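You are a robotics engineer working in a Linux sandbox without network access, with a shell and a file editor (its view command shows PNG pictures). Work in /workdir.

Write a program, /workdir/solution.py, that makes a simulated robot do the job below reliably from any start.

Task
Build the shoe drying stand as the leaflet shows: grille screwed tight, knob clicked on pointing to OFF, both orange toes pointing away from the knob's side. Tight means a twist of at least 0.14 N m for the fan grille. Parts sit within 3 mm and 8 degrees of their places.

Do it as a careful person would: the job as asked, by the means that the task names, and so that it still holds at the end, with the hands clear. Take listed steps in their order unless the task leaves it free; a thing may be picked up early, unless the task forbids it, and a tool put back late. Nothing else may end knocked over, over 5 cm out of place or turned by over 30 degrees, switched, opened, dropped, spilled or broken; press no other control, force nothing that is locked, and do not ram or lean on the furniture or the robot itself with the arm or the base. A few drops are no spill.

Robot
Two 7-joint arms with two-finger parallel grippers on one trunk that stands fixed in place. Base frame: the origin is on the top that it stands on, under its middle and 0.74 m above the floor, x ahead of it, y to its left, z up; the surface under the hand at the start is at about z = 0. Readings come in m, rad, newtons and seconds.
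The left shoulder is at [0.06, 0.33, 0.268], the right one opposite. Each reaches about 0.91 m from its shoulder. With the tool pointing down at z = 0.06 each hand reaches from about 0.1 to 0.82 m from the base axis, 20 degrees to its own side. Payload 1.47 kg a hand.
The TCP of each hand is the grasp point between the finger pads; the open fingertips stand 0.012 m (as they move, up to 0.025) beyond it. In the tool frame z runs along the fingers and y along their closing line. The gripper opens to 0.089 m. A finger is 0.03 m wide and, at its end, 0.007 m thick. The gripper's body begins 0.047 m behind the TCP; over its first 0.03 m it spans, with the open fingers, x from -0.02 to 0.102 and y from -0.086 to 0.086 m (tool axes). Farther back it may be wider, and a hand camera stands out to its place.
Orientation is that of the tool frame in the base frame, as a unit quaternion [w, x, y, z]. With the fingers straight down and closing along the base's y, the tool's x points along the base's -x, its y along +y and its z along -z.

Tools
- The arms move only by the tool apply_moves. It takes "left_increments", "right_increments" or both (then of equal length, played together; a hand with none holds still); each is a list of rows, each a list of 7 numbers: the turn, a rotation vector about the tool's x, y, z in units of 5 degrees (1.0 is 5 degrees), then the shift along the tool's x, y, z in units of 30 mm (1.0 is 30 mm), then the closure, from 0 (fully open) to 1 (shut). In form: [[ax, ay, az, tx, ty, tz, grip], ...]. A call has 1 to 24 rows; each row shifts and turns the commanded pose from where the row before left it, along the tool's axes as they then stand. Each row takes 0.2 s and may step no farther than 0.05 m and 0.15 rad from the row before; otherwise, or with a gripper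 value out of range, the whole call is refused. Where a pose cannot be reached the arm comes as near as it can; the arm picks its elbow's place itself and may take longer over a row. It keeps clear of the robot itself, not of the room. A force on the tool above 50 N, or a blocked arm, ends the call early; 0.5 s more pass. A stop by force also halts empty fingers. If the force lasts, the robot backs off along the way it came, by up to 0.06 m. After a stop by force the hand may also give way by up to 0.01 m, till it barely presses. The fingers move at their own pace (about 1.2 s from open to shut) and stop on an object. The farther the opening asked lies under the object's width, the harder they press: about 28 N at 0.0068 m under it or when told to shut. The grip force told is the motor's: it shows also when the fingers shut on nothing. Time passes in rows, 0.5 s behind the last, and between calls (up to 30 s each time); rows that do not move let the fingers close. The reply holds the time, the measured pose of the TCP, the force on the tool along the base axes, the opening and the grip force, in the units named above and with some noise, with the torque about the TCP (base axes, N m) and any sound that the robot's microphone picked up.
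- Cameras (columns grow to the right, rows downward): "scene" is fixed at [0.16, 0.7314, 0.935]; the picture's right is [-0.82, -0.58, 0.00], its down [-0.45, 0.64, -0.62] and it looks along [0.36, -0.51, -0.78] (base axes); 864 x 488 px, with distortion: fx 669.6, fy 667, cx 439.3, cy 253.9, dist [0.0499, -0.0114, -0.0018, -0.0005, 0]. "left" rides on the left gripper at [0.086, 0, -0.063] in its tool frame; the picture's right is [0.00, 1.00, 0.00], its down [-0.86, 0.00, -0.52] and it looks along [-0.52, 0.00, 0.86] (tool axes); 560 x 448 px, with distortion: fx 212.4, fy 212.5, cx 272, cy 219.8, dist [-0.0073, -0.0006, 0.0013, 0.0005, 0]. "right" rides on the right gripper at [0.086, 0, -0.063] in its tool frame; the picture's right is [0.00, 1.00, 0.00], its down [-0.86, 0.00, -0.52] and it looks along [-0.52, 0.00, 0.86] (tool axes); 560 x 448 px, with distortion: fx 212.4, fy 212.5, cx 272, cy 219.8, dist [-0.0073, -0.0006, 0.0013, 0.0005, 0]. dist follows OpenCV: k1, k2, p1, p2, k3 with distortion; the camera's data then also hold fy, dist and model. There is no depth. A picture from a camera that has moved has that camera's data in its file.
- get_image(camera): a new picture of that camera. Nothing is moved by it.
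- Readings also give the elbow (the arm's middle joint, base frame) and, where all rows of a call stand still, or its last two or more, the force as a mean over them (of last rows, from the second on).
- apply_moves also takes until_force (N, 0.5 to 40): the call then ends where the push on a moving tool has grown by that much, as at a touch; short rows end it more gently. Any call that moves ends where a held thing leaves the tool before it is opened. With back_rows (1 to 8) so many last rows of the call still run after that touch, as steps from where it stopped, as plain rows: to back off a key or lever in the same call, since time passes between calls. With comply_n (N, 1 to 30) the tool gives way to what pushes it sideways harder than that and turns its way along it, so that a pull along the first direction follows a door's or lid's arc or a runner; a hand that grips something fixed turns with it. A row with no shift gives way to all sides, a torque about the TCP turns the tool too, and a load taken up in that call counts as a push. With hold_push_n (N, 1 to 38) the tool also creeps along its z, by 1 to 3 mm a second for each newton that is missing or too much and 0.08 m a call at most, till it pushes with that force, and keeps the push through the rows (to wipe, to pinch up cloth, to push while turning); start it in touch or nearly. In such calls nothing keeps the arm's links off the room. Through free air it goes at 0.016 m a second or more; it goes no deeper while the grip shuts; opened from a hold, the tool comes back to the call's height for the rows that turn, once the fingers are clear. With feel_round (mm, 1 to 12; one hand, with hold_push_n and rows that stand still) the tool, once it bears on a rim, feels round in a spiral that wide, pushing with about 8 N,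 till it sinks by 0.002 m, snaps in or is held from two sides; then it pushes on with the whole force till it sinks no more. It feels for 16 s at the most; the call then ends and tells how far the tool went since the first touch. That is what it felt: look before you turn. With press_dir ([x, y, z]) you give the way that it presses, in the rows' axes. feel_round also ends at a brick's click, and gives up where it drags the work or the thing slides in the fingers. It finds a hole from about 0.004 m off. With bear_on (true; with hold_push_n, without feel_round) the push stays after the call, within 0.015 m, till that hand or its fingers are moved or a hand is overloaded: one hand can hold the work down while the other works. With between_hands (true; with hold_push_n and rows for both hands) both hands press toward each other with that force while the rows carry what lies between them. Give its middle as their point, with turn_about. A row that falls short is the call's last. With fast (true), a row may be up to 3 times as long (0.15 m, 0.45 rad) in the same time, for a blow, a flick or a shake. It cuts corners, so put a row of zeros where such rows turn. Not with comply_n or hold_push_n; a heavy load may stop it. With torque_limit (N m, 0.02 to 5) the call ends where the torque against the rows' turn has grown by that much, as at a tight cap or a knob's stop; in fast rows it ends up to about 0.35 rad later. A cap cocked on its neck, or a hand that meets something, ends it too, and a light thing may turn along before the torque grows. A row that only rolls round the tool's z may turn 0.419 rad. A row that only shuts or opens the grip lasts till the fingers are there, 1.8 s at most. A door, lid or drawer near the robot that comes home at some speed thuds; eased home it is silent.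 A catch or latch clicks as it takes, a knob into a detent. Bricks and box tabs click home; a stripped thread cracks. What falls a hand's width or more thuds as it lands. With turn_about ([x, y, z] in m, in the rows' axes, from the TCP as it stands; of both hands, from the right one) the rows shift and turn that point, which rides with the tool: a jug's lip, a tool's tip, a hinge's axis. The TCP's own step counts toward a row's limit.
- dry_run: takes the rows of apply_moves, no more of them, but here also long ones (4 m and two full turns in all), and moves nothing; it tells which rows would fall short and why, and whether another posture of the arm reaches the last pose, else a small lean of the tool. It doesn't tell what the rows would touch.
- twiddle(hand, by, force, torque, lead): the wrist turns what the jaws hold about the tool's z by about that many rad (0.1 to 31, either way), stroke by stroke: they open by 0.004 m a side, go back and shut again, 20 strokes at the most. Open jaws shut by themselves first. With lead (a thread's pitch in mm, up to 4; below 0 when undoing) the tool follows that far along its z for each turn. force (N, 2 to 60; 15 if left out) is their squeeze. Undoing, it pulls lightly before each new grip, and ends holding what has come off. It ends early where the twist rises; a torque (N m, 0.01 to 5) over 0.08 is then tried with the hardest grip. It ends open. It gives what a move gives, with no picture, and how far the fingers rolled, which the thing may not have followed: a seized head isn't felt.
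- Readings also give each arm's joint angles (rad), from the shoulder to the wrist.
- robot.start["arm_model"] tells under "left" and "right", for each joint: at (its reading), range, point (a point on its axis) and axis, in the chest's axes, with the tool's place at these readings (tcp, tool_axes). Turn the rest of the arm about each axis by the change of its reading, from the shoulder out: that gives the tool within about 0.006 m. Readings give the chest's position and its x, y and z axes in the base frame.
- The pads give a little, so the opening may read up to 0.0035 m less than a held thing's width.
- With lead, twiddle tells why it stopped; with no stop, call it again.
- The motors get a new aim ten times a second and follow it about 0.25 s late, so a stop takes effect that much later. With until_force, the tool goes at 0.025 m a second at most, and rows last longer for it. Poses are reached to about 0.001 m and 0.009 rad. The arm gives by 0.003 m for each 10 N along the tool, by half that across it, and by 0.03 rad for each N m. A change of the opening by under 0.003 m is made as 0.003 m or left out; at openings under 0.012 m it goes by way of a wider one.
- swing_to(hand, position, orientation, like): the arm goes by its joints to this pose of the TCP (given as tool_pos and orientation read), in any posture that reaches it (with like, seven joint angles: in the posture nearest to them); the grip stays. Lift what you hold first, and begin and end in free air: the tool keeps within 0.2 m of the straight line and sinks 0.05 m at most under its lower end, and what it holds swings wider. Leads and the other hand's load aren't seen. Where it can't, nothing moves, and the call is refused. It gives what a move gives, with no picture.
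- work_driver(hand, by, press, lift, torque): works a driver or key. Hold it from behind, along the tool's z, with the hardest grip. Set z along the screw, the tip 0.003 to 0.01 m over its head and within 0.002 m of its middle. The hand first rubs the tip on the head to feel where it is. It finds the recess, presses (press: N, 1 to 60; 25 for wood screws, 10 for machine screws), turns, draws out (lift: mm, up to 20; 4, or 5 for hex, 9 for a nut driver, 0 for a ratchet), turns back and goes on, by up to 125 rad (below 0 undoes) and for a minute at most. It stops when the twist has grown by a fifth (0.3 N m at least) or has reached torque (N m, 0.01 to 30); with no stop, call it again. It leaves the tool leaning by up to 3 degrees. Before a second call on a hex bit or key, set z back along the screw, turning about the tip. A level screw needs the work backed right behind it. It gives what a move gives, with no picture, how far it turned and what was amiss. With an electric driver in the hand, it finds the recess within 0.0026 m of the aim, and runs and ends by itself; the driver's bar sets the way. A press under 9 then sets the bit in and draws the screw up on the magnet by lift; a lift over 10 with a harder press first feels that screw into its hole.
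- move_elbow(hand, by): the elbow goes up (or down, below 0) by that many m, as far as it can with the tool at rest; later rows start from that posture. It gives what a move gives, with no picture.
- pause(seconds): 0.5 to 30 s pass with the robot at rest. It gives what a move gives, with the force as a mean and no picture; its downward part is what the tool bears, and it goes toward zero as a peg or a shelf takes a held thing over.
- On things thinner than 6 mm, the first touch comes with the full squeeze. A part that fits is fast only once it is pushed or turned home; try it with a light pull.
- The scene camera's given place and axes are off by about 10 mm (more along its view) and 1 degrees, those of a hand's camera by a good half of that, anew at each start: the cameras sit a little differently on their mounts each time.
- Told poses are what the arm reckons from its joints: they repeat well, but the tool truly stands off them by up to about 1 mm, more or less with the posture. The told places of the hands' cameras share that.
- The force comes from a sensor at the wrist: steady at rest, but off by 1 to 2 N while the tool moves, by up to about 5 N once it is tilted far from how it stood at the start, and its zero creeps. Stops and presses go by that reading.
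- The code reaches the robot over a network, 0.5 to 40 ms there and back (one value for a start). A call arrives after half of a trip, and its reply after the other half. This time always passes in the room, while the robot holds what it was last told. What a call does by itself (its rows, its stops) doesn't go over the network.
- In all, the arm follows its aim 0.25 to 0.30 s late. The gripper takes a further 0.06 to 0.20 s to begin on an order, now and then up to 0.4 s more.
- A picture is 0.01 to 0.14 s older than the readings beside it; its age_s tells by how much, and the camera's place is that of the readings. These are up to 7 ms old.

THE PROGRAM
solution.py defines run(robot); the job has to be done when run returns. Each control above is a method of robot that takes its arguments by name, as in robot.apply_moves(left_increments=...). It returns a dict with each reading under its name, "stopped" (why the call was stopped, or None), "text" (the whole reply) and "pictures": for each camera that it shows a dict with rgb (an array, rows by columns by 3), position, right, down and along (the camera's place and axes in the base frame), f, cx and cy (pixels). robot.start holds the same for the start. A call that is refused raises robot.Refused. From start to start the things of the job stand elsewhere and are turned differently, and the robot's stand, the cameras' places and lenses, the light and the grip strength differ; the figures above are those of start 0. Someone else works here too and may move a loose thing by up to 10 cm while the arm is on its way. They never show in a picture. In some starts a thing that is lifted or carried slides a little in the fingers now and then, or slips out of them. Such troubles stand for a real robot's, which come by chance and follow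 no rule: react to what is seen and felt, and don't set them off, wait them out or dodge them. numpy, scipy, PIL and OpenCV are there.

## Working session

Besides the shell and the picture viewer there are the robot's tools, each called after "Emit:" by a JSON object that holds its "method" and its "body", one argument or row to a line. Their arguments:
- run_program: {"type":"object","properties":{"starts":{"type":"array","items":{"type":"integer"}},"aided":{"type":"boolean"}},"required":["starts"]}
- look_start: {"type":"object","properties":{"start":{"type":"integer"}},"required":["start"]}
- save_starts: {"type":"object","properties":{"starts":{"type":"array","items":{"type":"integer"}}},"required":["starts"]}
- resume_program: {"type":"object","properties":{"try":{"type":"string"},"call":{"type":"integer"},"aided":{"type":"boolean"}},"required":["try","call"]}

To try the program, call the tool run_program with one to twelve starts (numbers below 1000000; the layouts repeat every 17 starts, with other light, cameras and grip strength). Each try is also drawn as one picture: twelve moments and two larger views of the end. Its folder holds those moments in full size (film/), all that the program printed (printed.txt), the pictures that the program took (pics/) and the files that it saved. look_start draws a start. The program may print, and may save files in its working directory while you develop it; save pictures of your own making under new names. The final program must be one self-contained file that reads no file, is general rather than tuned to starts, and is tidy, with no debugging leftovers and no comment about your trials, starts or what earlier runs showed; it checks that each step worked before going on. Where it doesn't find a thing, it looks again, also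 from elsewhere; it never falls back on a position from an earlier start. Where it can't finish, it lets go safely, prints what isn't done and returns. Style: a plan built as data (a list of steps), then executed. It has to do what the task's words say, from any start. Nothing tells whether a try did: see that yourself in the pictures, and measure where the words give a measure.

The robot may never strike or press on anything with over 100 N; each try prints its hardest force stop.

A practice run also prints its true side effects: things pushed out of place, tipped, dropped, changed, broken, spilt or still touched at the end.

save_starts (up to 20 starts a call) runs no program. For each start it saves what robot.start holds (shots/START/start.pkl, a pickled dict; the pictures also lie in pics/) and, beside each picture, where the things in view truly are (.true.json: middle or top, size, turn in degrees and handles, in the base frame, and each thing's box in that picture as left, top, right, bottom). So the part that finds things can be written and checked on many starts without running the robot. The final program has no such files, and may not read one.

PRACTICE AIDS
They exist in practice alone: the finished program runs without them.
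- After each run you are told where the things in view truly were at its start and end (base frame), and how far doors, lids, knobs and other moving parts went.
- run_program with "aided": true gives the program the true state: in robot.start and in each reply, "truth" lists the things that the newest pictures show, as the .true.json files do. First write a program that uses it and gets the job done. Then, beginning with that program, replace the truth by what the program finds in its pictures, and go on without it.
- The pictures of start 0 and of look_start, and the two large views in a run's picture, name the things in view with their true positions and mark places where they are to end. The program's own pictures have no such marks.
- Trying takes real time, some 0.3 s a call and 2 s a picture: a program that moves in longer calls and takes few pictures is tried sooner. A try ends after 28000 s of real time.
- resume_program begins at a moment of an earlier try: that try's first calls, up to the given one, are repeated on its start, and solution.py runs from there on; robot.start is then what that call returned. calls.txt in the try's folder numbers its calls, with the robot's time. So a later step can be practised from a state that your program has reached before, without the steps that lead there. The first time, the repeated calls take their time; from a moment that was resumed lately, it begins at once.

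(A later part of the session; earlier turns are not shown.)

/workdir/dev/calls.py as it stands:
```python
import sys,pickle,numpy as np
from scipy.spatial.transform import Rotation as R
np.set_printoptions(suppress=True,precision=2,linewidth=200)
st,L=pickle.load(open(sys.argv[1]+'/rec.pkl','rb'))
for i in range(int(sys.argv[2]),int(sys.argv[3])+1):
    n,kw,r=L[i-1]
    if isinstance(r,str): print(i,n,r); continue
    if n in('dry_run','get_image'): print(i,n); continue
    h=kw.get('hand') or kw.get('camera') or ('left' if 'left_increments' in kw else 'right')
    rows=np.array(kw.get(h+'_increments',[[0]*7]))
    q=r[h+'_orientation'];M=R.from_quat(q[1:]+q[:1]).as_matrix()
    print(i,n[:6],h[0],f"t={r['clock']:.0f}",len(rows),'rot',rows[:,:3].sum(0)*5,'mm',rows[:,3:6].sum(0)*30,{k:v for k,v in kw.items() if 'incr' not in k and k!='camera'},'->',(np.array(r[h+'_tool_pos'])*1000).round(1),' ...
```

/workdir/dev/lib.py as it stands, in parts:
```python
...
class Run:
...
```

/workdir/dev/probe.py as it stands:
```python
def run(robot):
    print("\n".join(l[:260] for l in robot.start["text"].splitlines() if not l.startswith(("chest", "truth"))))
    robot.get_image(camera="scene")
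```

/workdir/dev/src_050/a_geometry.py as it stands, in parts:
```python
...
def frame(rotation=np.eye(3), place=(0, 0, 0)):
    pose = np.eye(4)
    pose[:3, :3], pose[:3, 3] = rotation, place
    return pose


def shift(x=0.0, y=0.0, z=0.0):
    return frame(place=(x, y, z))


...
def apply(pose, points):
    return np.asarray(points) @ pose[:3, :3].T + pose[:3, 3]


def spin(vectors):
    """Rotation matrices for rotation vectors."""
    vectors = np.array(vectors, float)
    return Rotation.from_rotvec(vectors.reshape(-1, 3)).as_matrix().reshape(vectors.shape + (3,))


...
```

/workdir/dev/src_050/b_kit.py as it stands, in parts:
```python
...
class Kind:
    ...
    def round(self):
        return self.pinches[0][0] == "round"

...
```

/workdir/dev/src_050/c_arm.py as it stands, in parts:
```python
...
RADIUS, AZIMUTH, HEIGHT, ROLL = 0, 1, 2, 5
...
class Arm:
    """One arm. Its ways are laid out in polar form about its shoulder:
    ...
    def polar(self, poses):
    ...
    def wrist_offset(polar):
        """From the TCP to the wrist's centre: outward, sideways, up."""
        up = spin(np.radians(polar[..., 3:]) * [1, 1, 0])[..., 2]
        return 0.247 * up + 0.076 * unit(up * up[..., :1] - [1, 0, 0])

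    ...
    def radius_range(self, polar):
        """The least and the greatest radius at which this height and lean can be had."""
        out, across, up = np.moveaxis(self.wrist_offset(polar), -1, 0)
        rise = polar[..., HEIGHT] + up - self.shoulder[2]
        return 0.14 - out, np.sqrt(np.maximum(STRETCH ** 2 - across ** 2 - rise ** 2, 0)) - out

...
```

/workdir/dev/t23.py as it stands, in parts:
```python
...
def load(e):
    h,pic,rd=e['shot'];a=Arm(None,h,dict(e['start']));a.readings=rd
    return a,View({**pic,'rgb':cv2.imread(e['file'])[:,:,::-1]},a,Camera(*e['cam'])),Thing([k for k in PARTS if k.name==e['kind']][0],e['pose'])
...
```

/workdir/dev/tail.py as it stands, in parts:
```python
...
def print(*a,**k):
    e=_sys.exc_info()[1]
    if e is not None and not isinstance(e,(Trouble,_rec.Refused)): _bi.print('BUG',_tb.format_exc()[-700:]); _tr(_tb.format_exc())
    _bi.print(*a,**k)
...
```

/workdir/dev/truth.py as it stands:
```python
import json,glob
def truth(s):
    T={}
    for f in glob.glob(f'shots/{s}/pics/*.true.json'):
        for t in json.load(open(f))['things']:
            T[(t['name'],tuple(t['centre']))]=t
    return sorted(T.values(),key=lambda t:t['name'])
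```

```bash
cd /workdir && cat src/h_build.py
```

```text
# ---------------------------------------------------------------- the work

IN_FINGERS = np.array([0.0005, 0.0005, 0.01, 0, 0.3, 0])
ASIDE = [(0, 0), (-1.5, 0), (1.5, 0), (0, 1.5), (0, -1.5), (-3, 0), (3, 0)]      # mm, across the tool
TIGHT = 0.22            # N m, with a margin over what the task asks


class Builder(Watcher):
    """The steps of the job. Each does only what is still missing, so that it can be run again after trouble."""

    def __init__(self, robot):
        super().__init__(robot)
        self.planner = Planner(self.arms, self.scene)

    def rehearse(self, hold, move):
        """Make sure by a dry run that the arm gets to the hold, and on to the end of the move."""
        arm, legs, start = hold.arm, [], hold.arm.here
        for stage, load in [(hold, None), (move, hold)][:2 if move else 1]:
            with self.planner.trying(arm, hold.tool, for_good=True), self.planner.trying(arm, stage.tool):
                legs += [*self.way(arm, start, stage.hover, load), arm.polar(stage.tool)[None]]
                if not arm.could_follow(legs):
                    raise Trouble(f"the {arm.hand} arm would be in the robot's own way")
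            start = arm.within_reach(arm.polar(stage.tool), 0.02)

    def approach(self, hold, move=None):
        """Look at a thing from just above, and go down to it."""
        arm, thing, planned = hold.arm, hold.thing, hold.thing.pose
        self.make_room_for(arm)
        if arm.opening > hold.opening + 0.003:
            arm.set_opening(hold.opening)
        self.rehearse(hold, move)
        with self.planner.trying(arm, hold.tool):
            self.suspect = thing.middle
            self.steer(arm, hold.hover)
            arm.set_opening(hold.opening)
            self.review_near(hold.tool[:3, 3], self.look(arm),
                             aim=self.scene.base if thing in self.scene.seated.values() else thing)
            if thing.upright and not thing.kind.period:
                tool = shift(*(thing.pose - planned)[:3, 3]) @ hold.tool
            else:
                tool = thing.pose @ inverse(planned) @ hold.tool
            if gap(tool, hold.tool)[0] > LEEWAY:
                raise Trouble(f"the {thing.kind.name} has moved")
            arm.lower(tool)

    def take(self, hold, move=None):
        """Grip a thing and see how it sits between the fingers."""
        arm, thing = hold.arm, hold.thing
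        self.approach(hold, move)
        with self.planner.trying(arm, hold.tool):
            arm.set_opening(0)
            if hold.slipped or arm.opening > hold.opening - 0.01:
                arm.set_opening(hold.opening)
                raise Trouble(f"the fingers did not shut rightly on the {thing.kind.name}")
        self.hold = hold
        if arm.opening > hold.width + 0.004:        # held by its corners, it has not turned
            hold.grip = inverse(arm.pose) @ thing.pose
        elif thing.upright and thing is not self.scene.base:
            squared = inverse(thing.pose) @ arm.pose @ hold.grip
            thing.pose = thing.pose @ shift(*squared[:2, 3]) @ turn("z", 0 if thing.kind.round else heading(squared))
            expected = thing.pose
            fit([thing], [self.look(arm)], self.scene.known(thing), (5, 3, 2),
                doubt=np.array([0.002, 0.002, 0, 0, 0, 0.1 * (thing.kind is KNOB)]))
            seen, thing.pose = thing.pose, blend(expected, thing.pose, 0.5)
            hold.grip, hold.bias = inverse(arm.pose) @ thing.pose, inverse(thing.pose) @ seen

    def regauge(self, view):
        """See whether the held part has slid in the fingers."""
        hold, arm, part = self.hold, self.hold.arm, self.hold.thing
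        unslid = Thing(part.kind, arm.pose @ hold.grip @ hold.bias)

        def likeness(thing):
            distance, angle = gap(thing.pose, unslid.pose)
            return support(thing, [view], [])[0] + 0.4 * view.colour_step(thing) - 4 * distance - 0.004 * angle

        trials = [Thing(part.kind, shift(z=-depth) @ unslid.pose) for depth in np.arange(0, 0.031, 0.003)]
        for trial in trials:
            fit([trial], [view], [], (8, 6, 4, 3, 3, 2), pivot=arm.pose @ shift(z=0.014),
                doubt=IN_FINGERS + [0, 0, 0, 0, 0, 0.4 * (part.kind is KNOB)])
        slid = max(trials, key=likeness)
        before, after = (view.project(apply(thing.pose, part.kind.shape.points))[0] for thing in (unslid, slid))
        if np.linalg.norm(after - before, axis=1).mean() > 1.5 and likeness(slid) > likeness(unslid) + 0.1:
            grip = inverse(arm.pose) @ slid.pose @ inverse(hold.bias)
            hold.grip = shift(y=(hold.grip - grip)[1, 3]) @ grip        # the pads leave it no play across them
        part.pose = arm.pose @ hold.grip

    def lift(self):
        """Lift the held part a little; one that turns out to be fast is let go."""
        try:
            self.hold.arm.rise(0.02, until_force=9)
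        except Trouble as trouble:
            if "force" in str(trouble):
                self.let_go(self.hold.opening)
            raise

    def carry(self, move):
        """Bring the held part over its goal, and look at both."""
        hold, arm = self.hold, self.hold.arm
        self.lift()
        self.steer(arm, move.hover)
        if hold.slipped:
            raise Trouble(f"the {hold.thing.kind.name} slipped out")
        view = self.look(arm)
        self.regauge(view)
        with self.planner.trying(arm, move.tool):
            self.review_near(move.goal[:3, 3], view, aim=move.seat and self.scene.base)
        return view

    def let_go(self, opening):
        arm, part = self.hold.arm, self.hold.thing
        part.pose = arm.pose @ self.hold.grip
        arm.set_opening(opening)
        self.hold, self.suspect, self.vouched = None, part.middle, set()
        arm.rise(part.top - apply(arm.pose, arm.cloud(opening))[:, 2].min() + HOVER)

    def set_down(self, move):
        """Stand the held part on the table."""
        arm, part = self.hold.arm, self.hold.thing
        was_lying = (self.hold.tool @ self.hold.grip)[2, 2] < 0.98
        self.carry(move)
        if not arm.go(shift(z=0.008) @ move.tool, 0.01, until_force=6)["stopped"]:
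            arm.go(shift(z=-0.004) @ move.tool, 0.002, until_force=3)
        self.let_go(self.hold.opening)
        part.pose = shift(*(part.pose - move.goal)[:2, 3]) @ move.goal
        self.suspect = part.middle
        if was_lying:
            self.take_stock()
        else:
            self.review_near(part.middle, self.look(arm), aim=part)
        self.suspect = None

    def nudge(self, move):
        """Draw a part along under the shut fingertips, and see where it has got to."""
        arm, part = move.hold.arm, move.hold.thing
        offset = (move.goal - part.pose)[:3, 3]
        self.approach(move.hold)
        arm.go(shift(z=part.middle[2] - part.top - 0.008) @ arm.pose, 0.003, until_force=4)
        arm.go(shift(*offset) @ arm.pose, 0.004, until_force=15, hold_push_n=4,
               press_dir=(DOWN @ arm.pose[:3, :3]).tolist())
        part.pose = shift(*(arm.pose - move.hold.tool)[:2, 3]) @ part.pose
        self.suspect = part.middle
        arm.rise(2 * HOVER)
        arm.set_opening(0.05)
        self.take_stock()

    def restage(self, part, keep_clear=()):
        """Bring a part to a better place. If it can't be taken, draw it out, or else move a neighbour."""
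        room = Thing(ROOM_TO_WORK, shift(*part.middle[:2]))
        distances = {other: apart(other.middle, part.middle) for other in self.scene.loose}
        for candidate in sorted((other for other in distances if distances[other] < 0.18), key=distances.get):
            move = self.planner.restaging(candidate, keep_clear if candidate is part else [*keep_clear, room])
            if move:
                self.take(move.hold, move)
                return self.set_down(move)
            move = self.planner.nudging(part) if candidate is part and (part.top < 0.03 or not part.upright) else None
            if move:
                return self.nudge(move)
        self.suspect = part.middle
        self.planner.shunned.clear()
        raise Trouble(f"there is no way to take the {part.kind.name}")

    @staticmethod
    def start_thread(arm):
        """Turn the held part clockwise under a light push, so that its thread takes."""
        arm.play([[0, 0, 2, 0, 0, 0, 1]] * 8, hold_push_n=6, comply_n=3, torque_limit=TIGHT)
        arm.stand(5, hold_push_n=2, comply_n=2)

    def sink(self, arm, tool, seat):
        """Lower the held part into its seat and push it down; tell whether it went in."""
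        def height():
            return (arm.pose - tool)[2, 3] / MM

        def on_rim():
            return height() > seat.entry - 3

        for above in (12, 4):
            arm.lower(shift(z=(seat.entry + above) * MM) @ tool)
        arm.go(shift(z=(seat.proud - 1) * MM) @ tool, 0.002, until_force=6)
        if seat is GRILLE_SEAT and height() < seat.entry + 4:
            self.start_thread(arm)
            return True
        if seat is not GRILLE_SEAT:
            if on_rim():
                arm.push(12, 8)
            if on_rim() and not seat.on:
                arm.stand(3, hold_push_n=14, feel_round=4)
            for force in (14, 21):
                if not on_rim() and (force == 14 or height() > seat.proud + 1.5):
                    arm.push(force, 7 + round(max(height(), 0) / 1.5))
        if height() < max(seat.proud + 4, seat.entry - 6):
            return True
        arm.rise((seat.entry + 15 - height()) * MM)
        return False

    def locate_seated(self, seat, view):
        """Just where a seated duct stands, now that a part is to go on it."""
        scene, duct = self.scene, self.scene.seated[seat]
        duct.pose = seat.pose(scene.base)
        self.review([duct], [view], leeway=np.inf)
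        if duct.lost:
            scene.unseat(seat)
        self.insist_on([duct])
        fit([duct], [view], scene.known(duct), (4, 3, 2), doubt=np.array([0.001, 0.001, 0, 0, 0, 0]))
        return duct.pose[:2, 3]

    def insert(self, move):
        """Bring the held part to its seat and put it in, trying a little aside if it meets the rim."""
        arm, part, seat, scene = self.hold.arm, self.hold.thing, move.seat, self.scene
        view = self.carry(move)
        move.goal = seat.pose(scene.base) @ turn("z", move.angle)
        if seat.on:
            move.goal[:2, 3] = self.locate_seated(seat.on, view)
        for each in self.arms:
            each.sounds = ""
        with self.planner.trying(arm, move.tool):
            if not any(self.sink(arm, move.tool @ shift(x * MM, y * MM), seat) for x, y in ASIDE):
                raise Trouble(f"the {seat.name} does not go in")
        felt = (arm.pose - move.tool)[2, 3] / MM
        self.let_go(self.hold.width + (0.006 if seat is FAN_SEAT else 0.012))
        view = self.look(arm)
        self.review([scene.base], [view])
        seen = self.gauge(part, seat, [view]) / MM
        height = np.clip(felt, seen - 3, seen)      # a picture from above tells heights only roughly
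        if seat.proud + 2.5 < height < seat.entry - 4:
            height = self.press(part, seat) / MM
        if height > seat.proud + 5:
            raise Trouble(f"the {seat.name} does not sit rightly")
        scene.seated[seat], self.suspect = part, None

    def press(self, part, seat):
        """Press a part down with the shut fingertips, ever harder; tell by how much it then stands too high."""
        holds = self.planner.pressings(part, part.pose[:3, 3], leans=[0])
        if not holds:
            raise Trouble(f"there is no way to press on the {part.kind.name}")
        arm = holds[0].arm
        self.approach(holds[0])
        arm.go(shift(z=-0.012) @ arm.pose, 0.002, until_force=4)
        for force in (22, 30, 38):
            if "snap" not in arm.sounds:
                arm.stand(14, hold_push_n=force, comply_n=4)
        if seat is KNOB_SEAT and "snap" not in arm.sounds:
            arm.go(shift(z=-0.002) @ arm.pose)      # the arm's give makes a few newtons more of this
        arm.go(shift(z=2 * HOVER) @ arm.pose)
        arm.set_opening(0.05)
        return self.gauge(part, seat, [self.look(arm)])

    @contextlib.contextmanager
    def gripping(self, part):
        """Hold a part that stays in its seat."""
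        holds = self.planner.holds(part, Relief(self.scene.obstacles(part)), plain=True)
        if not holds:
            raise Trouble(f"there is no way to get at the {part.kind.name}")
        hold = holds[0]
        self.take(hold)
        try:
            yield hold.arm
        finally:
            self.hold = None
            hold.arm.set_opening(hold.opening)
        hold.arm.rise(0.04)

    def confirm(self, seat, height):
        """A seated part that was gauged has to be mounted anew if it is no longer in."""
        self.suspect = None
        if height > (seat.proud + 5) * MM:
            self.suspect = self.scene.seated[seat].middle
            self.scene.unseat(seat)
            raise Trouble(f"the {seat.name} does not sit rightly")

    # The steps

    def free_hands(self):
        """After trouble, set down what is still held: by turns on a free place, and back where it came from."""
        if self.hold is None:
            return
        hold, arm, thing = self.hold, self.hold.arm, self.hold.thing
        if thing is self.scene.base or hold.slipped:
            arm.set_opening(hold.opening)
            self.hold, thing.lost, self.suspect = None, True, arm.pose[:3, 3]
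            return
        if arm.at_its_end:
            self.unwind(arm)
        thing.pose = arm.pose @ hold.grip
        hold.setbacks += 1
        if hold.setbacks % 2 == 0:
            self.planner.shun(arm, hold.tool, for_good=True)
            return self.set_down(Move(hold, hold.tool @ hold.grip, hold.cost))
        obstacles = self.scene.obstacles(thing)
        rooms = [Thing(ROOM_TO_WORK, shift(*lost.middle[:2])) for lost in self.scene.lost]
        spots = self.planner.spots(thing, obstacles + rooms)
        for rest in thing.kind.rests:
            for _, pose in fit_for([hold], rest):
                for move in self.planner.puttings(hold, pose, spots, Relief(obstacles)):
                    return self.set_down(move)
        raise Trouble(f"there is no place for the {thing.kind.name}")

    def draw_base_near(self):
        base = self.scene.base
        for _ in range(20):
            if GRILLE_SEAT in self.scene.seated or self.planner.seats_in_reach(np.zeros((1, 3)))[0] > 0.008:
                return
            offset, in_lane = self.planner.lane()
            if in_lane:
                self.restage(in_lane[0], [Thing(BASE, shift(*offset * share) @ base.pose) for share in (0.5, 1)])
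                continue
            length = np.linalg.norm(offset)
            move = self.planner.dragging(offset * min(length + 0.008, 0.1) / length)
            if move is None:
                raise Trouble("there is no way to draw the base near")
            self.drag(move)
        raise Trouble("the base is not within reach")

    def drag(self, move):
        arm, base = move.hold.arm, self.scene.base
        offset = (move.goal - base.pose)[:3, 3]
        self.take(move.hold)
        arm.go(shift(*offset) @ arm.pose, 0.006, until_force=35)
        self.scene.move(base, shift(*((arm.pose @ move.hold.grip) - base.pose)[:2, 3]) @ base.pose)
        arm.set_opening(FULL_OPENING)
        self.hold = None
        arm.rise(0.1)
        view = self.look(arm)
        self.scene.move(base, settle(base, [view], self.scene.known(base))[0].pose)
        self.review_near(base.middle, view, aim=base)
        self.suspect = None

    def lay_out(self):
        """Fetch the parts that will be hard to get at once the stand has grown."""
        scene = self.scene
        for part in [] if scene.seated else scene.loose:
            seats = [seat for seat in SEATS if seat.kind is part.kind]
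            built = [Thing(seat.kind, seat.pose(scene.base)) for seat in SEATS[:SEATS.index(seats[-1])]]
            move = self.planner.mounting(part, seats[-1:], scene.obstacles(*scene.loose) + built) or (
                self.planner.mounting(part, seats[:-1], scene.obstacles(*scene.loose) + [
                    thing for thing in built if thing.kind is not part.kind]))
            if move is None or move.hold.cost > 1.5:
                self.restage(part)

    def mount(self, *seats):
        for count in itertools.count():
            waiting = [seat for seat in seats if seat not in self.scene.seated]
            if not waiting:
                return
            if count > 6 * len(seats):
                raise Trouble(f"the {waiting[0].name} can't be brought to its seat")
            parts = [part for part in self.scene.loose if part.kind is waiting[0].kind]
            parts = [part for part in parts if not part.upright] or parts       # a fallen one may be in the way
            moves = [self.planner.mounting(part, waiting, self.scene.obstacles(part)) for part in parts]
            if any(moves):
                move = min(filter(None, moves), key=lambda move: move.cost)
                self.take(move.hold, move)
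                self.insert(move)
            else:
                self.restage(parts[0])

    def screw_tight(self, seat):
        if seat in self.scene.fastened:
            return
        part = self.scene.seated[seat]
        height_before = (part.pose - seat.pose(self.scene.base))[2, 3]
        with self.gripping(part) as arm:
            self.start_thread(arm)
            replies = (arm.command("twiddle", hand=arm.hand, by=15, force=20, torque=TIGHT, lead=3) for _ in range(2))
            tight = any("torque" in (reply["stopped"] or "") for reply in replies)
        height = self.gauge(part, seat, [self.look(arm)])
        self.confirm(seat, height)
        if not tight or height > max(0.003, height_before - 0.004):
            raise Trouble(f"the {seat.name} is not screwed down")
        self.scene.fastened.add(seat)

    def point_to_off(self, seat):
        part = self.scene.seated[seat]

        def error():
            return heading(inverse(seat.pose(self.scene.base)) @ part.pose)

        for _ in range(4):
            if abs(error()) < 3.5:
                return
            with self.gripping(part) as arm:
                arm.go(part.pose @ turn("z", -error()) @ inverse(part.pose) @ arm.pose, torque_limit=0.3)
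                part.pose = part.pose @ turn("z", -error())
            self.confirm(seat, self.gauge(part, seat, [self.look(arm)]))
        raise Trouble(f"the {seat.name} does not point to OFF")

    def click_home(self, seat):
        def clicked():
            return seat in self.scene.fastened or any("snap" in arm.sounds for arm in self.arms)

        if not clicked():
            self.confirm(seat, self.press(self.scene.seated[seat], seat))
        if not clicked():
            raise Trouble(f"the {seat.name} has not clicked home")
        self.scene.fastened.add(seat)

    def see_straight(self, seat):
        """A thin part can wedge askew in its slot, which shows only from the side."""
        if seat not in self.scene.fastened:
            part = self.scene.seated[seat]
            self.confirm(seat, self.gauge(part, seat, self.look_at(part.middle)))
            self.scene.fastened.add(seat)

    def inspect(self):
        """Look at the stand from all round to see that what is only plugged in is still there.
        Each stack is judged by its top, since that hides how high the parts under it stand."""
        scene = self.scene
        views = self.look_at(scene.base.middle, height=0.3)
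        self.review([scene.base], views)
        self.insist_on([scene.base])
        for seat in reversed(SEATS[SEATS.index(FILTER_SEAT):]):
            part, covered = scene.seated[seat], any(other.on is seat for other in scene.seated)
            if not covered and self.gauge(part, seat, views) > seat.entry / 2 * MM:
                self.suspect = part.middle
                scene.unseat(seat)
        if len(scene.seated) < len(SEATS):
            raise Trouble("a part is no longer in its seat")

    def stand_clear(self):
        for arm in self.arms:
            self.park(arm)
        for arm in self.arms:
            with contextlib.suppress(*self.troubles):
                self.steer(arm, arm.station(*AT_REST))

    def withdraw(self):
        """Give up: set down what is held, if need be right below, and take the hands away."""
            self.free_hands()
        with contextlib.suppress(*self.troubles):
            if self.hold:
                arm = self.hold.arm
                arm.go(shift(z=-arm.pose[2, 3]) @ arm.pose, until_force=3)
                self.let_go(self.hold.opening)
        for arm in self.arms:
            with contextlib.suppress(*self.troubles):
                self.park(arm)


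@dataclass
class Step:
    aim: str
    action: callable
    seats: list = ()


PLAN = [
    Step("have both hands free", Builder.free_hands),
    Step("find the base and all parts", Builder.take_stock),
    Step("have the base within reach", Builder.draw_base_near),
    Step("lay out the parts that are hard to get at", Builder.lay_out),
    Step("put the fan wheel on its pin", Builder.mount, [FAN_SEAT]),
    Step("set the grille on the housing", Builder.mount, [GRILLE_SEAT]),
    Step("screw the grille tight", Builder.screw_tight, [GRILLE_SEAT]),
    Step("set the knob on its shaft", Builder.mount, [KNOB_SEAT]),
    Step("point the knob to OFF", Builder.point_to_off, [KNOB_SEAT]),
    Step("click the knob on", Builder.click_home, [KNOB_SEAT]),
    Step("see that the knob still points to OFF", Builder.point_to_off, [KNOB_SEAT]),
    Step("put the filter in its slot", Builder.mount, [FILTER_SEAT]),
    Step("see that the filter sits straight", Builder.see_straight, [FILTER_SEAT]),
    Step("put the long ducts on the base", Builder.mount, REAR_SEATS + FRONT_SEATS),
    Step("put the short ducts on the rear long ducts", Builder.mount, SHORT_SEATS),
    Step("put the nozzles on the short ducts, toes away from the knob's side", Builder.mount, NOZZLE_SEATS),
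    Step("put the paddles on the front long ducts", Builder.mount, PADDLE_SEATS),
    Step("check the stand", Builder.inspect),
    Step("take the hands away", Builder.stand_clear),
]
TRIES_PER_STEP = 8


def run(robot):
    builder, setbacks, number = Builder(robot), collections.Counter(), 0
    while number < len(PLAN):
        step = PLAN[number]
        try:
            step.action(builder, *step.seats)
            number += 1
        except Exception as trouble:        # a failed check, a refused call or a fit that broke down
            print(f"Trouble at '{step.aim}': {trouble}")
            progress = number, len(builder.scene.seated)
            setbacks[progress] += 1
            if setbacks[progress] >= TRIES_PER_STEP:
                builder.withdraw()
                print("Not done:", "; ".join(step.aim for step in PLAN[number:]))
                return
            number = 0
    print("The stand is built.")
```

```bash
cd /workdir && cat runs/050_start74/printed.txt; python dev/calls.py runs/050_start74 1 140 | cut -c1-170 | head -150; cat dev/lib.py
```

```text
Trouble at 'lay out the parts that are hard to get at': the nozzle is not where it was
Trouble at 'have both hands free': the right arm stopped in row 2 (right hand): the arm was blocked
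Trouble at 'have both hands free': the right arm stopped in row 1 (right hand): the arm was blocked
Trouble at 'have both hands free': the right arm stopped in row 1 (right hand): the arm was blocked
Trouble at 'have both hands free': the right arm stopped in row 2 (right hand): the arm was blocked
Trouble at 'set the knob on its shaft': the knob is not where it was
The stand is built.
import sys,glob,pickle,json,time,os;sys.path.insert(0,'/workdir/dev')
import u
from truth import truth
for _f in sorted(glob.glob('/workdir/src/*.py')): exec(compile(open(_f).read(),_f,'exec'))
np.set_printoptions(suppress=True,precision=2,linewidth=170)
KIND={'drying stand base':BASE,'long air duct':LONG_DUCT,'short air duct':SHORT_DUCT,'shoe nozzle':NOZZLE,'glove paddle':PADDLE,'odor filter':FILTER,'timer knob':KNOB,'fan grille':GRILLE,'fan wheel':FAN}
def true_things(s):
    return [Thing(KIND[t['name']],shift(*t['centre'][:2])@turn('z',t['yaw'])@shift(0,-0.0145 if t['name']=='shoe nozzle' else 0)) for t in truth(s%17)]
def start_of(s):
    d=glob.glob(f'/workdir/runs/01[012]_start{s}')[0];st=pickle.load(open(d+'/log.pkl','rb'))[0]['start']
    st['pictures']={h:json.load(open(d+f'/pics/000_{h}.json')) for h in HANDS};return st
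def load_survey(s,mounts=None):
    d=glob.glob(f'/workdir/runs/01[012]_start{s}')[0];L=pickle.load(open(d+'/log.pkl','rb'));st=start_of(s)
    fs=[f for f in sorted(glob.glob(d+'/pics/*.png')) if not f.split('/')[-1].startswith('000') and 'scene' not in f]
    C={h:Camera(mounts[h].copy() if mounts else np.eye(4)) for h in HANDS};V=[]
    for f,l in zip(fs,[l for l in L if l['tag']=='view']):
        V.append(View({**l['pic'],'rgb':cv2.imread(f)[:,:,::-1]},Arm(None,l['hand'],{**st,**l['read']}),C[l['hand']]))
    for c in C.values(): c.table_colour=np.median(np.vstack([v.rgb[:220:4,::4].reshape(-1,3) for v in V if v.camera is c]),0)
    return V
def draw(v,things,z=2,g=0.8):
    im=cv2.resize(u.gam(v.rgb.clip(0,255),g),None,fx=z,fy=z,interpolation=cv2.INTER_CUBIC)
    for t in things:
        o,w,p,_=v.evidence(t,things,3)
        for q,oo,ww in zip(v.project(p)[0],o,w): cv2.circle(im,tuple(int(x) for x in (q+.5)*z),1 if z>1 else 0,(0,255,0) if abs(oo)<1 and ww>.1 else (255,0,0),-1)
    return im
def perr(a,b):
    p=a.kind.period;return np.r_[(a.pose[:2,3]-b.pose[:2,3])*1000,wrap(heading(a.pose)-heading(b.pose),p) if p else 0]
class Run:
    def __init__(s,d):
        s.d=d=glob.glob(f'/workdir/runs/{d}*')[0];s.start,s.L=pickle.load(open(d+'/rec.pkl','rb'))
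        s.cams={h:Camera(*c) for h,c in pickle.load(open(d+'/cams.pkl','rb')).items()}
        s.files=[f for f in sorted(glob.glob(d+'/pics/*.png'),key=lambda f:int(f.split('/')[-1].split('_')[0])) if not f.split('/')[-1].startswith('000')]
        s.shots=[];rd=dict(s.start);pics=rd['pictures']
        for n,kw,r in s.L:
            if isinstance(r,str): continue
            rd={**rd,**r}
            if n=='get_image': s.shots.append((kw['camera'],r['pictures'][kw['camera']],{**rd,'pictures':pics},r.get('truth')))
    def arm(s,p):
        h,pic,rd,_=s.shots[p-1];a=Arm(None,h,dict(s.start));a.readings=rd;return a
    def view(s,p):
        h,pic,rd,_=s.shots[p-1]
        return View({**pic,'rgb':cv2.imread(s.files[p-1])[:,:,::-1]},s.arm(p),s.cams[h])
    def truth(s,p,kind=None): return [t for t in s.shots[p-1][3] if kind is None or KIND.get(t['name']) is kind]
    def things(s,p,kind=None):
        out=[]
        for t in s.truth(p,kind):
            k=KIND.get(t['name'])
            if k:
                L=np.vstack(k.shape.solids);out.append(Thing(k,shift(*t['centre'])@turn('z',t['yaw'])@shift(*-(L.min(0)+L.max(0))/2)))
        return out
def crop(v,t,r=40,z=6,others=(),g=.8):
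    c=v.project(t.middle)[0];x0,y0=np.clip(c.astype(int)-r,0,np.array(v.size)-2*r)
    im=cv2.resize(u.gam(v.rgb[y0:y0+2*r,x0:x0+2*r],g),None,fx=z,fy=z,interpolation=cv2.INTER_CUBIC)
    for q in v.project(v.contour(t,list(others),1.5)[0])[0]: cv2.circle(im,tuple(int(x) for x in (q-[x0,y0]+.5)*z),1,(0,255,0),-1)
    return im
def nearest(R,p,kind):
    a=R.arm(p);T=R.things(p,kind);return min(T,key=lambda t:np.linalg.norm((t.middle-a.pose[:3,3])*[1,1,.3])) if T else NoneTraceback (most recent call last):
  File "/workdir/dev/calls.py", line 4, in <module>
    st,L=pickle.load(open(sys.argv[1]+'/rec.pkl','rb'))
                     ~~~~^^^^^^^^^^^^^^^^^^^^^^^^^^^^^
FileNotFoundError: [Errno 2] No such file or directory: 'runs/050_start74/rec.pkl'
```

```bash
cd /workdir && ls runs/050_start74 runs/050_start74/pics | head -60; sed -n 55,135p runs/050_start74/calls.txt | cut -c1-200
```

```text
runs/050_start74:
calls.txt
film
film.png
pics
printed.txt
solution.py

runs/050_start74/pics:
000_left.json
000_left.png
000_right.json
000_right.png
000_scene.json
000_scene.png
006_left.json
006_left.png
008_left.json
008_left.png
011_left.json
011_left.png
013_left.json
013_left.png
016_left.json
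016_left.png
019_left.json
019_left.png
023_left.json
023_left.png
033_right.json
033_right.png
036_right.json
036_right.png
038_right.json
038_right.png
041_right.json
041_right.png
043_right.json
043_right.png
047_right.json
047_right.png
051_right.json
051_right.png
070_left.json
070_left.png
073_left.json
073_left.png
079_left.json
079_left.png
085_left.json
085_left.png
092_left.json
092_left.png
100_left.json
100_left.png
115_right.json
115_right.png
118_right.json
118_right.png
124_right.json
55 107.7 s apply_moves
56 108.0 s get_image
57 110.8 s apply_moves
58 112.0 s apply_moves
59 112.2 s get_image
60 113.6 s apply_moves
61 114.8 s apply_moves
62 116.5 s apply_moves
63 117.7 s apply_moves
64 118.0 s get_image
65 119.8 s apply_moves
66 121.7 s apply_moves
67 122.9 s apply_moves
68 124.0 s apply_moves
69 124.3 s get_image
70 126.0 s dry_run
71 126.8 s apply_moves
72 128.5 s apply_moves
73 129.3 s apply_moves
74 130.4 s apply_moves
75 130.7 s get_image
76 133.0 s apply_moves
77 134.9 s apply_moves
78 136.7 s apply_moves
79 138.7 s apply_moves
80 140.4 s apply_moves
81 141.2 s apply_moves
82 141.5 s get_image
83 146.3 s apply_moves
84 151.1 s apply_moves
85 152.0 s apply_moves
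86 156.2 s apply_moves
87 158.1 s swing_to
88 159.5 s apply_moves
89 159.5 s dry_run
90 159.5 s dry_run
91 164.9 s apply_moves
92 166.9 s apply_moves
93 167.6 s apply_moves
94 167.9 s get_image
95 171.1 s apply_moves
96 172.4 s apply_moves
97 172.7 s get_image
98 174.1 s apply_moves
99 175.4 s apply_moves
100 179.1 s apply_moves
101 180.3 s apply_moves
102 180.5 s get_image
103 182.3 s apply_moves
104 184.3 s apply_moves
105 185.4 s apply_moves
106 186.8 s apply_moves
107 187.0 s get_image
108 189.2 s dry_run
109 189.3 s dry_run
110 193.7 s apply_moves
111 195.2 s apply_moves
112 195.5 s get_image
113 198.8 s apply_moves
114 200.2 s apply_moves
115 200.4 s get_image
116 201.8 s apply_moves
117 203.1 s apply_moves
118 206.9 s apply_moves
119 209.2 s apply_moves
120 209.4 s get_image
121 211.6 s apply_moves
122 212.2 s apply_moves
123 212.9 s apply_moves
124 214.8 s apply_moves
125 218.2 s apply_moves
126 219.7 s apply_moves
127 222.9 s apply_moves
128 226.1 s apply_moves
129 226.4 s get_image
130 228.2 s apply_moves
131 229.8 s apply_moves
132 231.8 s apply_moves
133 233.2 s apply_moves
134 233.4 s get_image
135 235.2 s apply_moves
```

```bash
cd /workdir && cp dev/probe.py solution.py && ls runs/050_start74/pics | grep png | tr '\n' ' ' | cut -c1-900
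```

```text
000_left.png 000_right.png 000_scene.png 006_left.png 008_left.png 011_left.png 013_left.png 016_left.png 019_left.png 023_left.png 033_right.png 036_right.png 038_right.png 041_right.png 043_right.png 047_right.png 051_right.png 070_left.png 073_left.png 079_left.png 085_left.png 092_left.png 100_left.png 115_right.png 118_right.png 124_right.png 130_right.png 136_right.png 139_right.png 145_right.png 156_right.png 162_right.png 174_left.png 176_left.png 178_left.png 180_left.png 182_left.png 186_left.png 189_left.png 202_right.png 204_right.png 206_right.png 208_right.png 210_right.png 214_right.png 217_right.png 229_left.png 231_left.png 233_left.png 236_left.png 244_left.png 247_left.png 252_left.png 258_left.png 268_left.png 272_left.png 277_left.png 282_left.png 289_left.png 293_left.png 298_left.png 306_left.png 313_left.png 317_left.png 322_left.png 330_left.png 334_left.png 338_
```

Emit:
{"method": "resume_program", "body": {
  "try": "050_start74",
  "call": 120
}}

```text
start 74: the program ran to its end; ended at 209 s after 1 calls; force stops 0; side effects: sd duct3 is still touched; picture: runs/057_start74/film.png
truly, at the start (base frame, m): drying stand base middle [0.612, 0.025, 0.039], turned -93.0 degrees; long air duct middle [0.504, 0.296, 0.048], turned 66.0 degrees; long air duct middle [0.779, -0.304, 0.048], turned 145.0 degrees; long air duct middle [0.356, 0.315, 0.048], turned 51.0 degrees; long air duct middle [0.859, -0.156, 0.048], turned -134.0 degrees; short air duct middle [0.453, 0.364, 0.036], turned 159.0 degrees; shoe nozzle middle [0.476, 0.153, 0.029], turned 21.0 degrees; glove paddle middle [0.655, 0.343, 0.04], turned 175.0 degrees; short air duct middle [0.807, -0.033, 0.036], turned 153.0 degrees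; shoe nozzle middle [0.409, -0.225, 0.029], turned -82.0 degrees; glove paddle middle [0.683, -0.198, 0.04], turned -154.0 degrees; fan wheel middle [0.759, 0.142, 0.017], turned 41.0 degrees; odor filter middle [0.59, -0.288, 0.023], turned 122.0 degrees; fan grille middle [0.405, 0.03, 0.011], turned 74.0 degrees; timer knob middle [0.414, -0.09, 0.009], turned 171.0 degrees
truly, at the end (base frame, m): drying stand base middle [0.592, 0.019, 0.039], turned -92.0 degrees; long air duct middle [0.504, 0.296, 0.048], turned 66.0 degrees; long air duct middle [0.3, -0.05, 0.048], turned -120.0 degrees; long air duct middle [0.356, 0.315, 0.048], turned 51.0 degrees; long air duct middle [0.307, 0.072, 0.084], turned -121.0 degrees; short air duct middle [0.453, 0.364, 0.036], turned 159.0 degrees; shoe nozzle middle [0.399, 0.175, 0.029], turned 60.0 degrees; glove paddle middle [0.655, 0.343, 0.04], turned 175.0 degrees; short air duct middle [0.807, -0.033, 0.036], turned 153.0 degrees; shoe nozzle middle [0.409, -0.225, 0.029], turned -82.0 degrees; glove paddle middle [0.683, -0.198, 0.04], turned -154.0 degrees; fan wheel middle [0.759, 0.142, 0.017], turned 41.0 degrees; odor filter middle [0.59, -0.288, 0.023], turned 122.0 degrees; fan grille middle [0.405, 0.03, 0.011], turned 74.0 degrees; timer knob middle [0.414, -0.09, 0.009], turned 171.0 degrees
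taken
```

Emit:
{"method": "resume_program", "body": {
  "try": "050_start74",
  "call": 122
}}

```text
start 74: the program ran to its end; ended at 212 s after 1 calls; force stops 0; side effects: sd duct3 is still touched; picture: runs/058_start74/film.png
truly, at the start (base frame, m): drying stand base middle [0.612, 0.025, 0.039], turned -93.0 degrees; long air duct middle [0.504, 0.296, 0.048], turned 66.0 degrees; long air duct middle [0.779, -0.304, 0.048], turned 145.0 degrees; long air duct middle [0.356, 0.315, 0.048], turned 51.0 degrees; long air duct middle [0.859, -0.156, 0.048], turned -134.0 degrees; short air duct middle [0.453, 0.364, 0.036], turned 159.0 degrees; shoe nozzle middle [0.476, 0.153, 0.029], turned 21.0 degrees; glove paddle middle [0.655, 0.343, 0.04], turned 175.0 degrees; short air duct middle [0.807, -0.033, 0.036], turned 153.0 degrees; shoe nozzle middle [0.409, -0.225, 0.029], turned -82.0 degrees; glove paddle middle [0.683, -0.198, 0.04], turned -154.0 degrees; fan wheel middle [0.759, 0.142, 0.017], turned 41.0 degrees; odor filter middle [0.59, -0.288, 0.023], turned 122.0 degrees; fan grille middle [0.405, 0.03, 0.011], turned 74.0 degrees; timer knob middle [0.414, -0.09, 0.009], turned 171.0 degrees
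truly, at the end (base frame, m): drying stand base middle [0.592, 0.019, 0.039], turned -92.0 degrees; long air duct middle [0.504, 0.296, 0.048], turned 66.0 degrees; long air duct middle [0.3, -0.05, 0.048], turned -120.0 degrees; long air duct middle [0.356, 0.315, 0.048], turned 51.0 degrees; long air duct middle [0.383, 0.002, 0.082], turned -131.0 degrees; short air duct middle [0.453, 0.364, 0.036], turned 159.0 degrees; shoe nozzle middle [0.399, 0.175, 0.029], turned 60.0 degrees; glove paddle middle [0.655, 0.343, 0.04], turned 175.0 degrees; short air duct middle [0.807, -0.033, 0.036], turned 153.0 degrees; shoe nozzle middle [0.409, -0.225, 0.029], turned -82.0 degrees; glove paddle middle [0.683, -0.198, 0.04], turned -154.0 degrees; fan wheel middle [0.759, 0.142, 0.017], turned 41.0 degrees; odor filter middle [0.59, -0.288, 0.023], turned 122.0 degrees; fan grille middle [0.405, 0.03, 0.011], turned 74.0 degrees; timer knob middle [0.414, -0.09, 0.009], turned 171.0 degrees
clock: 212.2
left_tool_pos: [0.183, 0.5992, 0.3628]
left_orientation: [-0.002, 0.83, 0.557, 0.0]
left_ft_force: [0.0, 0.5, -0.4]
left_torque: [-0.08, 0.01, -0.02]
left_opening: 0.0889
left_grip_force: 0.0
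left_joint angles: [-0.543, -0.679, -0.391, 2.189, -0.244, 1.592, 0.323]
left_elbow: [-0.0759, 0.2721, 0.527]
right_tool_pos: [0.3802, -0.0088, 0.1125]
right_orientation: [-0.137, 0.855, 0.39, 0.314]
right_ft_force: [19.9, -20.5, -6.7]
right_torque: [1.7, 1.1, 1.66]
right_opening: 0.0328
right_grip_force: 27.6
right_joint angles: [0.859, 0.052, -0.017, 2.381, 2.827, -0.009, -2.841]
right_elbow: [0.105, -0.279, 0.5581]
right hand out of reach, approached as far as the arm can: row 1 (row 1: joint 5, 7 at its end (1 is at the shoulder); short by 0.005 m and 0.0 rad)
right joints allow a turn about the tool's z of: [6.109, -1.745]
stops so far: 2
stopped in row 1 (right hand): the arm was blocked; the commanded pose is now the measured one
```

```bash
cd /workdir/dev && cat > t44.py <<'E'
from sing import *
rows,st=pickle.load(open('sing.pkl','rb'));st=Run('051_start69').start
m=st['arm_model']['left']
def fk(q):
    T=np.eye(4);P=[];A=[]
    for at,p,a,x in zip(m['at'],m['point'],m['axis'],q):
        A.append(T[:3,:3]@a);P.append(apply(T,p))
        T=T@shift(*p)@frame(spin(np.array(a)*(x-at)))@shift(*-np.array(p))
    return np.array(P),np.array(A),apply(T,m['tcp'])
np.set_printoptions(precision=4)
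for q in ([0,0,0,0,0,0,0],[0,0,0,np.pi/2,0,np.pi/2,0]):
    P,A,t=fk(q);print(np.c_[P,A],t)
print(m['range'])
E
python t44.py
```

```text
[[ 0.06    0.33    0.      0.      0.     -1.    ]
 [ 0.06    0.33    0.     -0.      1.      0.    ]
 [ 0.0601  0.33    0.293  -0.0001  0.     -1.    ]
 [ 0.1126  0.33    0.293  -0.0001  1.      0.    ]
 [ 0.0351  0.33    0.6354 -0.0002  0.     -1.    ]
 [ 0.0351  0.33    0.6354 -0.0001  1.      0.0001]
 [-0.0409  0.33    0.7325 -0.0001  0.0001 -1.    ]] [-0.0409  0.33    0.8823]
[[ 0.06    0.33    0.      0.      0.     -1.    ]
 [ 0.06    0.33    0.     -0.      1.      0.    ]
 [ 0.0601  0.33    0.293  -0.0001  0.     -1.    ]
 [ 0.1126  0.33    0.293  -0.0001  1.      0.    ]
 [ 0.455   0.3301  0.3705 -1.     -0.0001  0.0001]
 [ 0.455   0.3301  0.3705 -0.0001  1.      0.    ]
 [ 0.531   0.3301  0.2735  0.      0.      1.    ]] [0.531  0.33   0.1237]
[[-3.05433, 3.05433], [-2.02458, 2.05949], [-3.05433, 3.05433], [-0.05236, 3.15905], [-3.05433, 3.05433], [-1.65806, 3.10669], [-3.05433, 3.05433]]
```

```bash
cd /workdir/dev && cat > t45.py <<'E'
from sing import *
rows,st=pickle.load(open('sing.pkl','rb'));st=Run('051_start69').start
arm=Arm(None,'left',dict(st))
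def posture(self,polar):
    out,across,up=np.moveaxis(self.wrist_offset(polar),-1,0)
    out,rise=np.hypot(polar[...,RADIUS]+out,across),polar[...,HEIGHT]+up-self.shoulder[2]
    d=np.hypot(out,rise);L1,L2=.2977,.3512
    q2=np.arctan2(out,rise)-np.arccos(np.clip((L1**2+d*d-L2**2)/(2*L1*d),-1,1))-.1773
    f=np.arctan2(out,rise)+np.arccos(np.clip((L2**2+d*d-L1**2)/(2*L2*d),-1,1))+.2225
    z=-spin(np.radians(polar[...,3:])*[1,1,0])[...,2]
    return q2,np.arctan2(z[...,0],z[...,2])%(2*np.pi)-f,np.arcsin(z[...,1])
if __name__=='__main__':
    P=np.array([r[6] for r in rows]);Q=np.array([r[3] for r in rows]);S=np.array([r[4] for r in rows])
    q2,q6,sd=posture(arm,P);b=np.hypot(q6,sd)
    print('err q2',np.percentile(abs(q2)-abs(Q[:,1]),[1,10,50,90,99]),'q6',np.percentile(b-abs(Q[:,5]),[1,10,50,90,99]))
    k=abs(Q[:,5])<.5;print(k.sum(),'err q6 near',np.percentile((b-abs(Q[:,5]))[k],[1,10,50,90,99]))
    np.set_printoptions(precision=3)
    for lo,hi in itertools.pairwise([0,.1,.2,.3,.4,.5,.6,.8,1]):
        k=(np.hypot(q2,b)>=lo)&(np.hypot(q2,b)<hi);k2=(b>=lo)&(b<hi)
        print(lo,hi,k.sum(),np.nanpercentile(S[k],[0,10,50]),'| bend only',k2.sum(),np.nanpercentile(S[k2],[0,10,50]),'q5>1.2:',(abs(Q[k2,4])>1.2).mean().round(2))
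    print('neg',(q6<0).sum(),np.nanpercentile(S[q6<0],[0,10,50]))
    np.set_printoptions(precision=2)
    R=np.arange(.3,.86,.05);print('R      ',R)
    for z in (.03,.15,.3):
      for l in (20,0,-10,-20,-30,-40,-50,-60):
        p=np.array([[r,0,z,0,l,0] for r in R]);a,b_,_=posture(arm,p);ok=R<arm.radius_range(p)[1]
        print(z,l,' '.join('%5.2f/%5.2f'%(x,y) if o else '' for x,y,o in zip(b_,a,ok)))
E
python t45.py
```

```text
err q2 [-0.58 -0.14 -0.01 -0.    0.02] q6 [-0.33 -0.07 -0.    0.    0.15]
2307 err q6 near [-0.23 -0.03  0.    0.12  0.57]
0 0.1 29 [0.008 0.013 0.018] | bend only 255 [0.008 0.019 0.04 ] q5>1.2: 0.11
0.1 0.2 96 [0.006 0.014 0.03 ] | bend only 250 [0.006 0.018 0.051] q5>1.2: 0.1
0.2 0.3 212 [0.002 0.019 0.043] | bend only 328 [0.002 0.025 0.056] q5>1.2: 0.06
0.3 0.4 277 [0.015 0.035 0.059] | bend only 545 [0.015 0.047 0.072] q5>1.2: 0.05
0.4 0.5 895 [0.011 0.026 0.073] | bend only 1097 [0.011 0.027 0.08 ] q5>1.2: 0.05
0.5 0.6 1881 [0.014 0.04  0.092] | bend only 2252 [0.014 0.046 0.097] q5>1.2: 0.01
0.6 0.8 4793 [0.025 0.08  0.114] | bend only 6178 [0.025 0.079 0.116] q5>1.2: 0.01
0.8 1 8245 [0.022 0.107 0.118] | bend only 10956 [0.022 0.097 0.116] q5>1.2: 0.01
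neg 1790 [0.002 0.027 0.061]
R       [0.3  0.35 0.4  0.45 0.5  0.55 0.6  0.65 0.7  0.75 0.8  0.85]
0.03 20  0.84/ 0.11  0.89/ 0.23  0.96/ 0.36  1.04/ 0.49  1.14/ 0.63  1.26/ 0.79  1.43/ 1.00     
0.03 0  0.39/-0.10  0.42/ 0.04  0.47/ 0.17  0.53/ 0.29  0.60/ 0.41  0.69/ 0.54  0.79/ 0.68  0.92/ 0.85  1.11/ 1.08   
0.03 -10  0.12/-0.15  0.14/-0.00  0.19/ 0.12  0.25/ 0.24  0.32/ 0.35  0.40/ 0.47  0.50/ 0.60  0.61/ 0.74  0.74/ 0.91  0.95/ 1.16  
0.03 -20 -0.21/-0.11 -0.17/ 0.02 -0.12/ 0.13 -0.05/ 0.23  0.02/ 0.34  0.11/ 0.45  0.20/ 0.56  0.30/ 0.68  0.42/ 0.82  0.57/ 1.00  
0.03 -30 -0.65/ 0.08 -0.55/ 0.14 -0.46/ 0.21 -0.38/ 0.29 -0.29/ 0.38 -0.20/ 0.47 -0.11/ 0.56 -0.00/ 0.67  0.11/ 0.79  0.24/ 0.94  0.42/ 1.13 
0.03 -40 -1.18/ 0.45 -0.99/ 0.38 -0.85/ 0.38 -0.73/ 0.41 -0.62/ 0.47 -0.52/ 0.54 -0.41/ 0.61 -0.30/ 0.71 -0.19/ 0.81 -0.06/ 0.94  0.10/ 1.10 
0.03 -50 -1.67/ 0.84 -1.42/ 0.68 -1.23/ 0.61 -1.08/ 0.59 -0.95/ 0.61 -0.83/ 0.65 -0.71/ 0.71 -0.60/ 0.78 -0.48/ 0.87 -0.35/ 0.98 -0.19/ 1.12  0.02/ 1.33
0.03 -60 -2.02/ 1.13 -1.78/ 0.96 -1.58/ 0.85 -1.41/ 0.80 -1.26/ 0.78 -1.12/ 0.80 -0.99/ 0.84 -0.87/ 0.89 -0.74/ 0.97 -0.61/ 1.06 -0.45/ 1.19 -0.24/ 1.39
0.15 20  1.23/-0.18  1.24/-0.02  1.28/ 0.14  1.33/ 0.29  1.41/ 0.46  1.52/ 0.64  1.69/ 0.90     
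0.15 0  0.89/-0.49  0.85/-0.30  0.85/-0.12  0.87/ 0.03  0.91/ 0.19  0.97/ 0.34  1.05/ 0.51  1.17/ 0.70  1.38/ 0.98   
0.15 -10  0.72/-0.64  0.65/-0.42  0.62/-0.23  0.62/-0.07  0.65/ 0.09  0.70/ 0.24  0.77/ 0.39  0.86/ 0.55  0.98/ 0.75   
0.15 -20  0.54/-0.79  0.42/-0.52  0.37/-0.31  0.36/-0.14  0.38/ 0.02  0.42/ 0.17  0.48/ 0.31  0.55/ 0.46  0.65/ 0.62  0.79/ 0.82  
0.15 -30  0.35/-0.92  0.16/-0.58  0.09/-0.35  0.07/-0.16  0.09/-0.01  0.13/ 0.13  0.18/ 0.27  0.25/ 0.41  0.34/ 0.56  0.45/ 0.72  0.61/ 0.94 
0.15 -40  0.12/-1.00 -0.16/-0.55 -0.24/-0.31 -0.25/-0.13 -0.22/ 0.02 -0.18/ 0.15 -0.12/ 0.28 -0.05/ 0.41  0.04/ 0.54  0.14/ 0.69  0.27/ 0.86  0.48/ 1.12
0.15 -50 -0.33/-0.83 -0.61/-0.35 -0.64/-0.16 -0.61/-0.01 -0.56/ 0.11 -0.50/ 0.22 -0.43/ 0.33 -0.35/ 0.45 -0.26/ 0.57 -0.16/ 0.70 -0.03/ 0.85  0.14/ 1.05
0.15 -60 -1.32/ 0.04 -1.19/ 0.05 -1.09/ 0.11 -1.00/ 0.18 -0.92/ 0.26 -0.83/ 0.35 -0.74/ 0.44 -0.65/ 0.53 -0.55/ 0.64 -0.44/ 0.76 -0.31/ 0.89 -0.15/ 1.07
0.3 20  1.68/-0.31  1.68/-0.14  1.69/ 0.03  1.74/ 0.21  1.82/ 0.41  1.97/ 0.68      
0.3 0  1.38/-0.62  1.32/-0.44  1.30/-0.27  1.30/-0.10  1.32/ 0.07  1.37/ 0.25  1.46/ 0.45  1.63/ 0.74    
0.3 -10  1.22/-0.78  1.14/-0.59  1.09/-0.41  1.07/-0.24  1.08/-0.07  1.11/ 0.10  1.16/ 0.28  1.25/ 0.48  1.43/ 0.78   
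0.3 -20  1.07/-0.94  0.96/-0.73  0.88/-0.54  0.84/-0.36  0.83/-0.18  0.84/-0.02  0.87/ 0.15  0.93/ 0.33  1.03/ 0.53   
0.3 -30  0.91/-1.11  0.76/-0.87  0.66/-0.65  0.60/-0.46  0.57/-0.28  0.57/-0.11  0.59/ 0.06  0.63/ 0.22  0.71/ 0.40  0.81/ 0.60  
0.3 -40  0.76/-1.28  0.56/-0.99  0.42/-0.74  0.34/-0.52  0.30/-0.33  0.29/-0.16  0.30/ 0.00  0.34/ 0.16  0.40/ 0.32  0.48/ 0.50  0.61/ 0.72 
0.3 -50  0.62/-1.46  0.34/-1.09  0.15/-0.79  0.05/-0.55  0.00/-0.35 -0.01/-0.17 -0.00/-0.01  0.04/ 0.14  0.09/ 0.30  0.17/ 0.46  0.27/ 0.64  0.45/ 0.89
0.3 -60  0.49/-1.67  0.07/-1.14 -0.16/-0.77 -0.28/-0.51 -0.32/-0.30 -0.33/-0.13 -0.31/ 0.03 -0.27/ 0.17 -0.21/ 0.32 -0.13/ 0.47 -0.03/ 0.64  0.11/ 0.84
```

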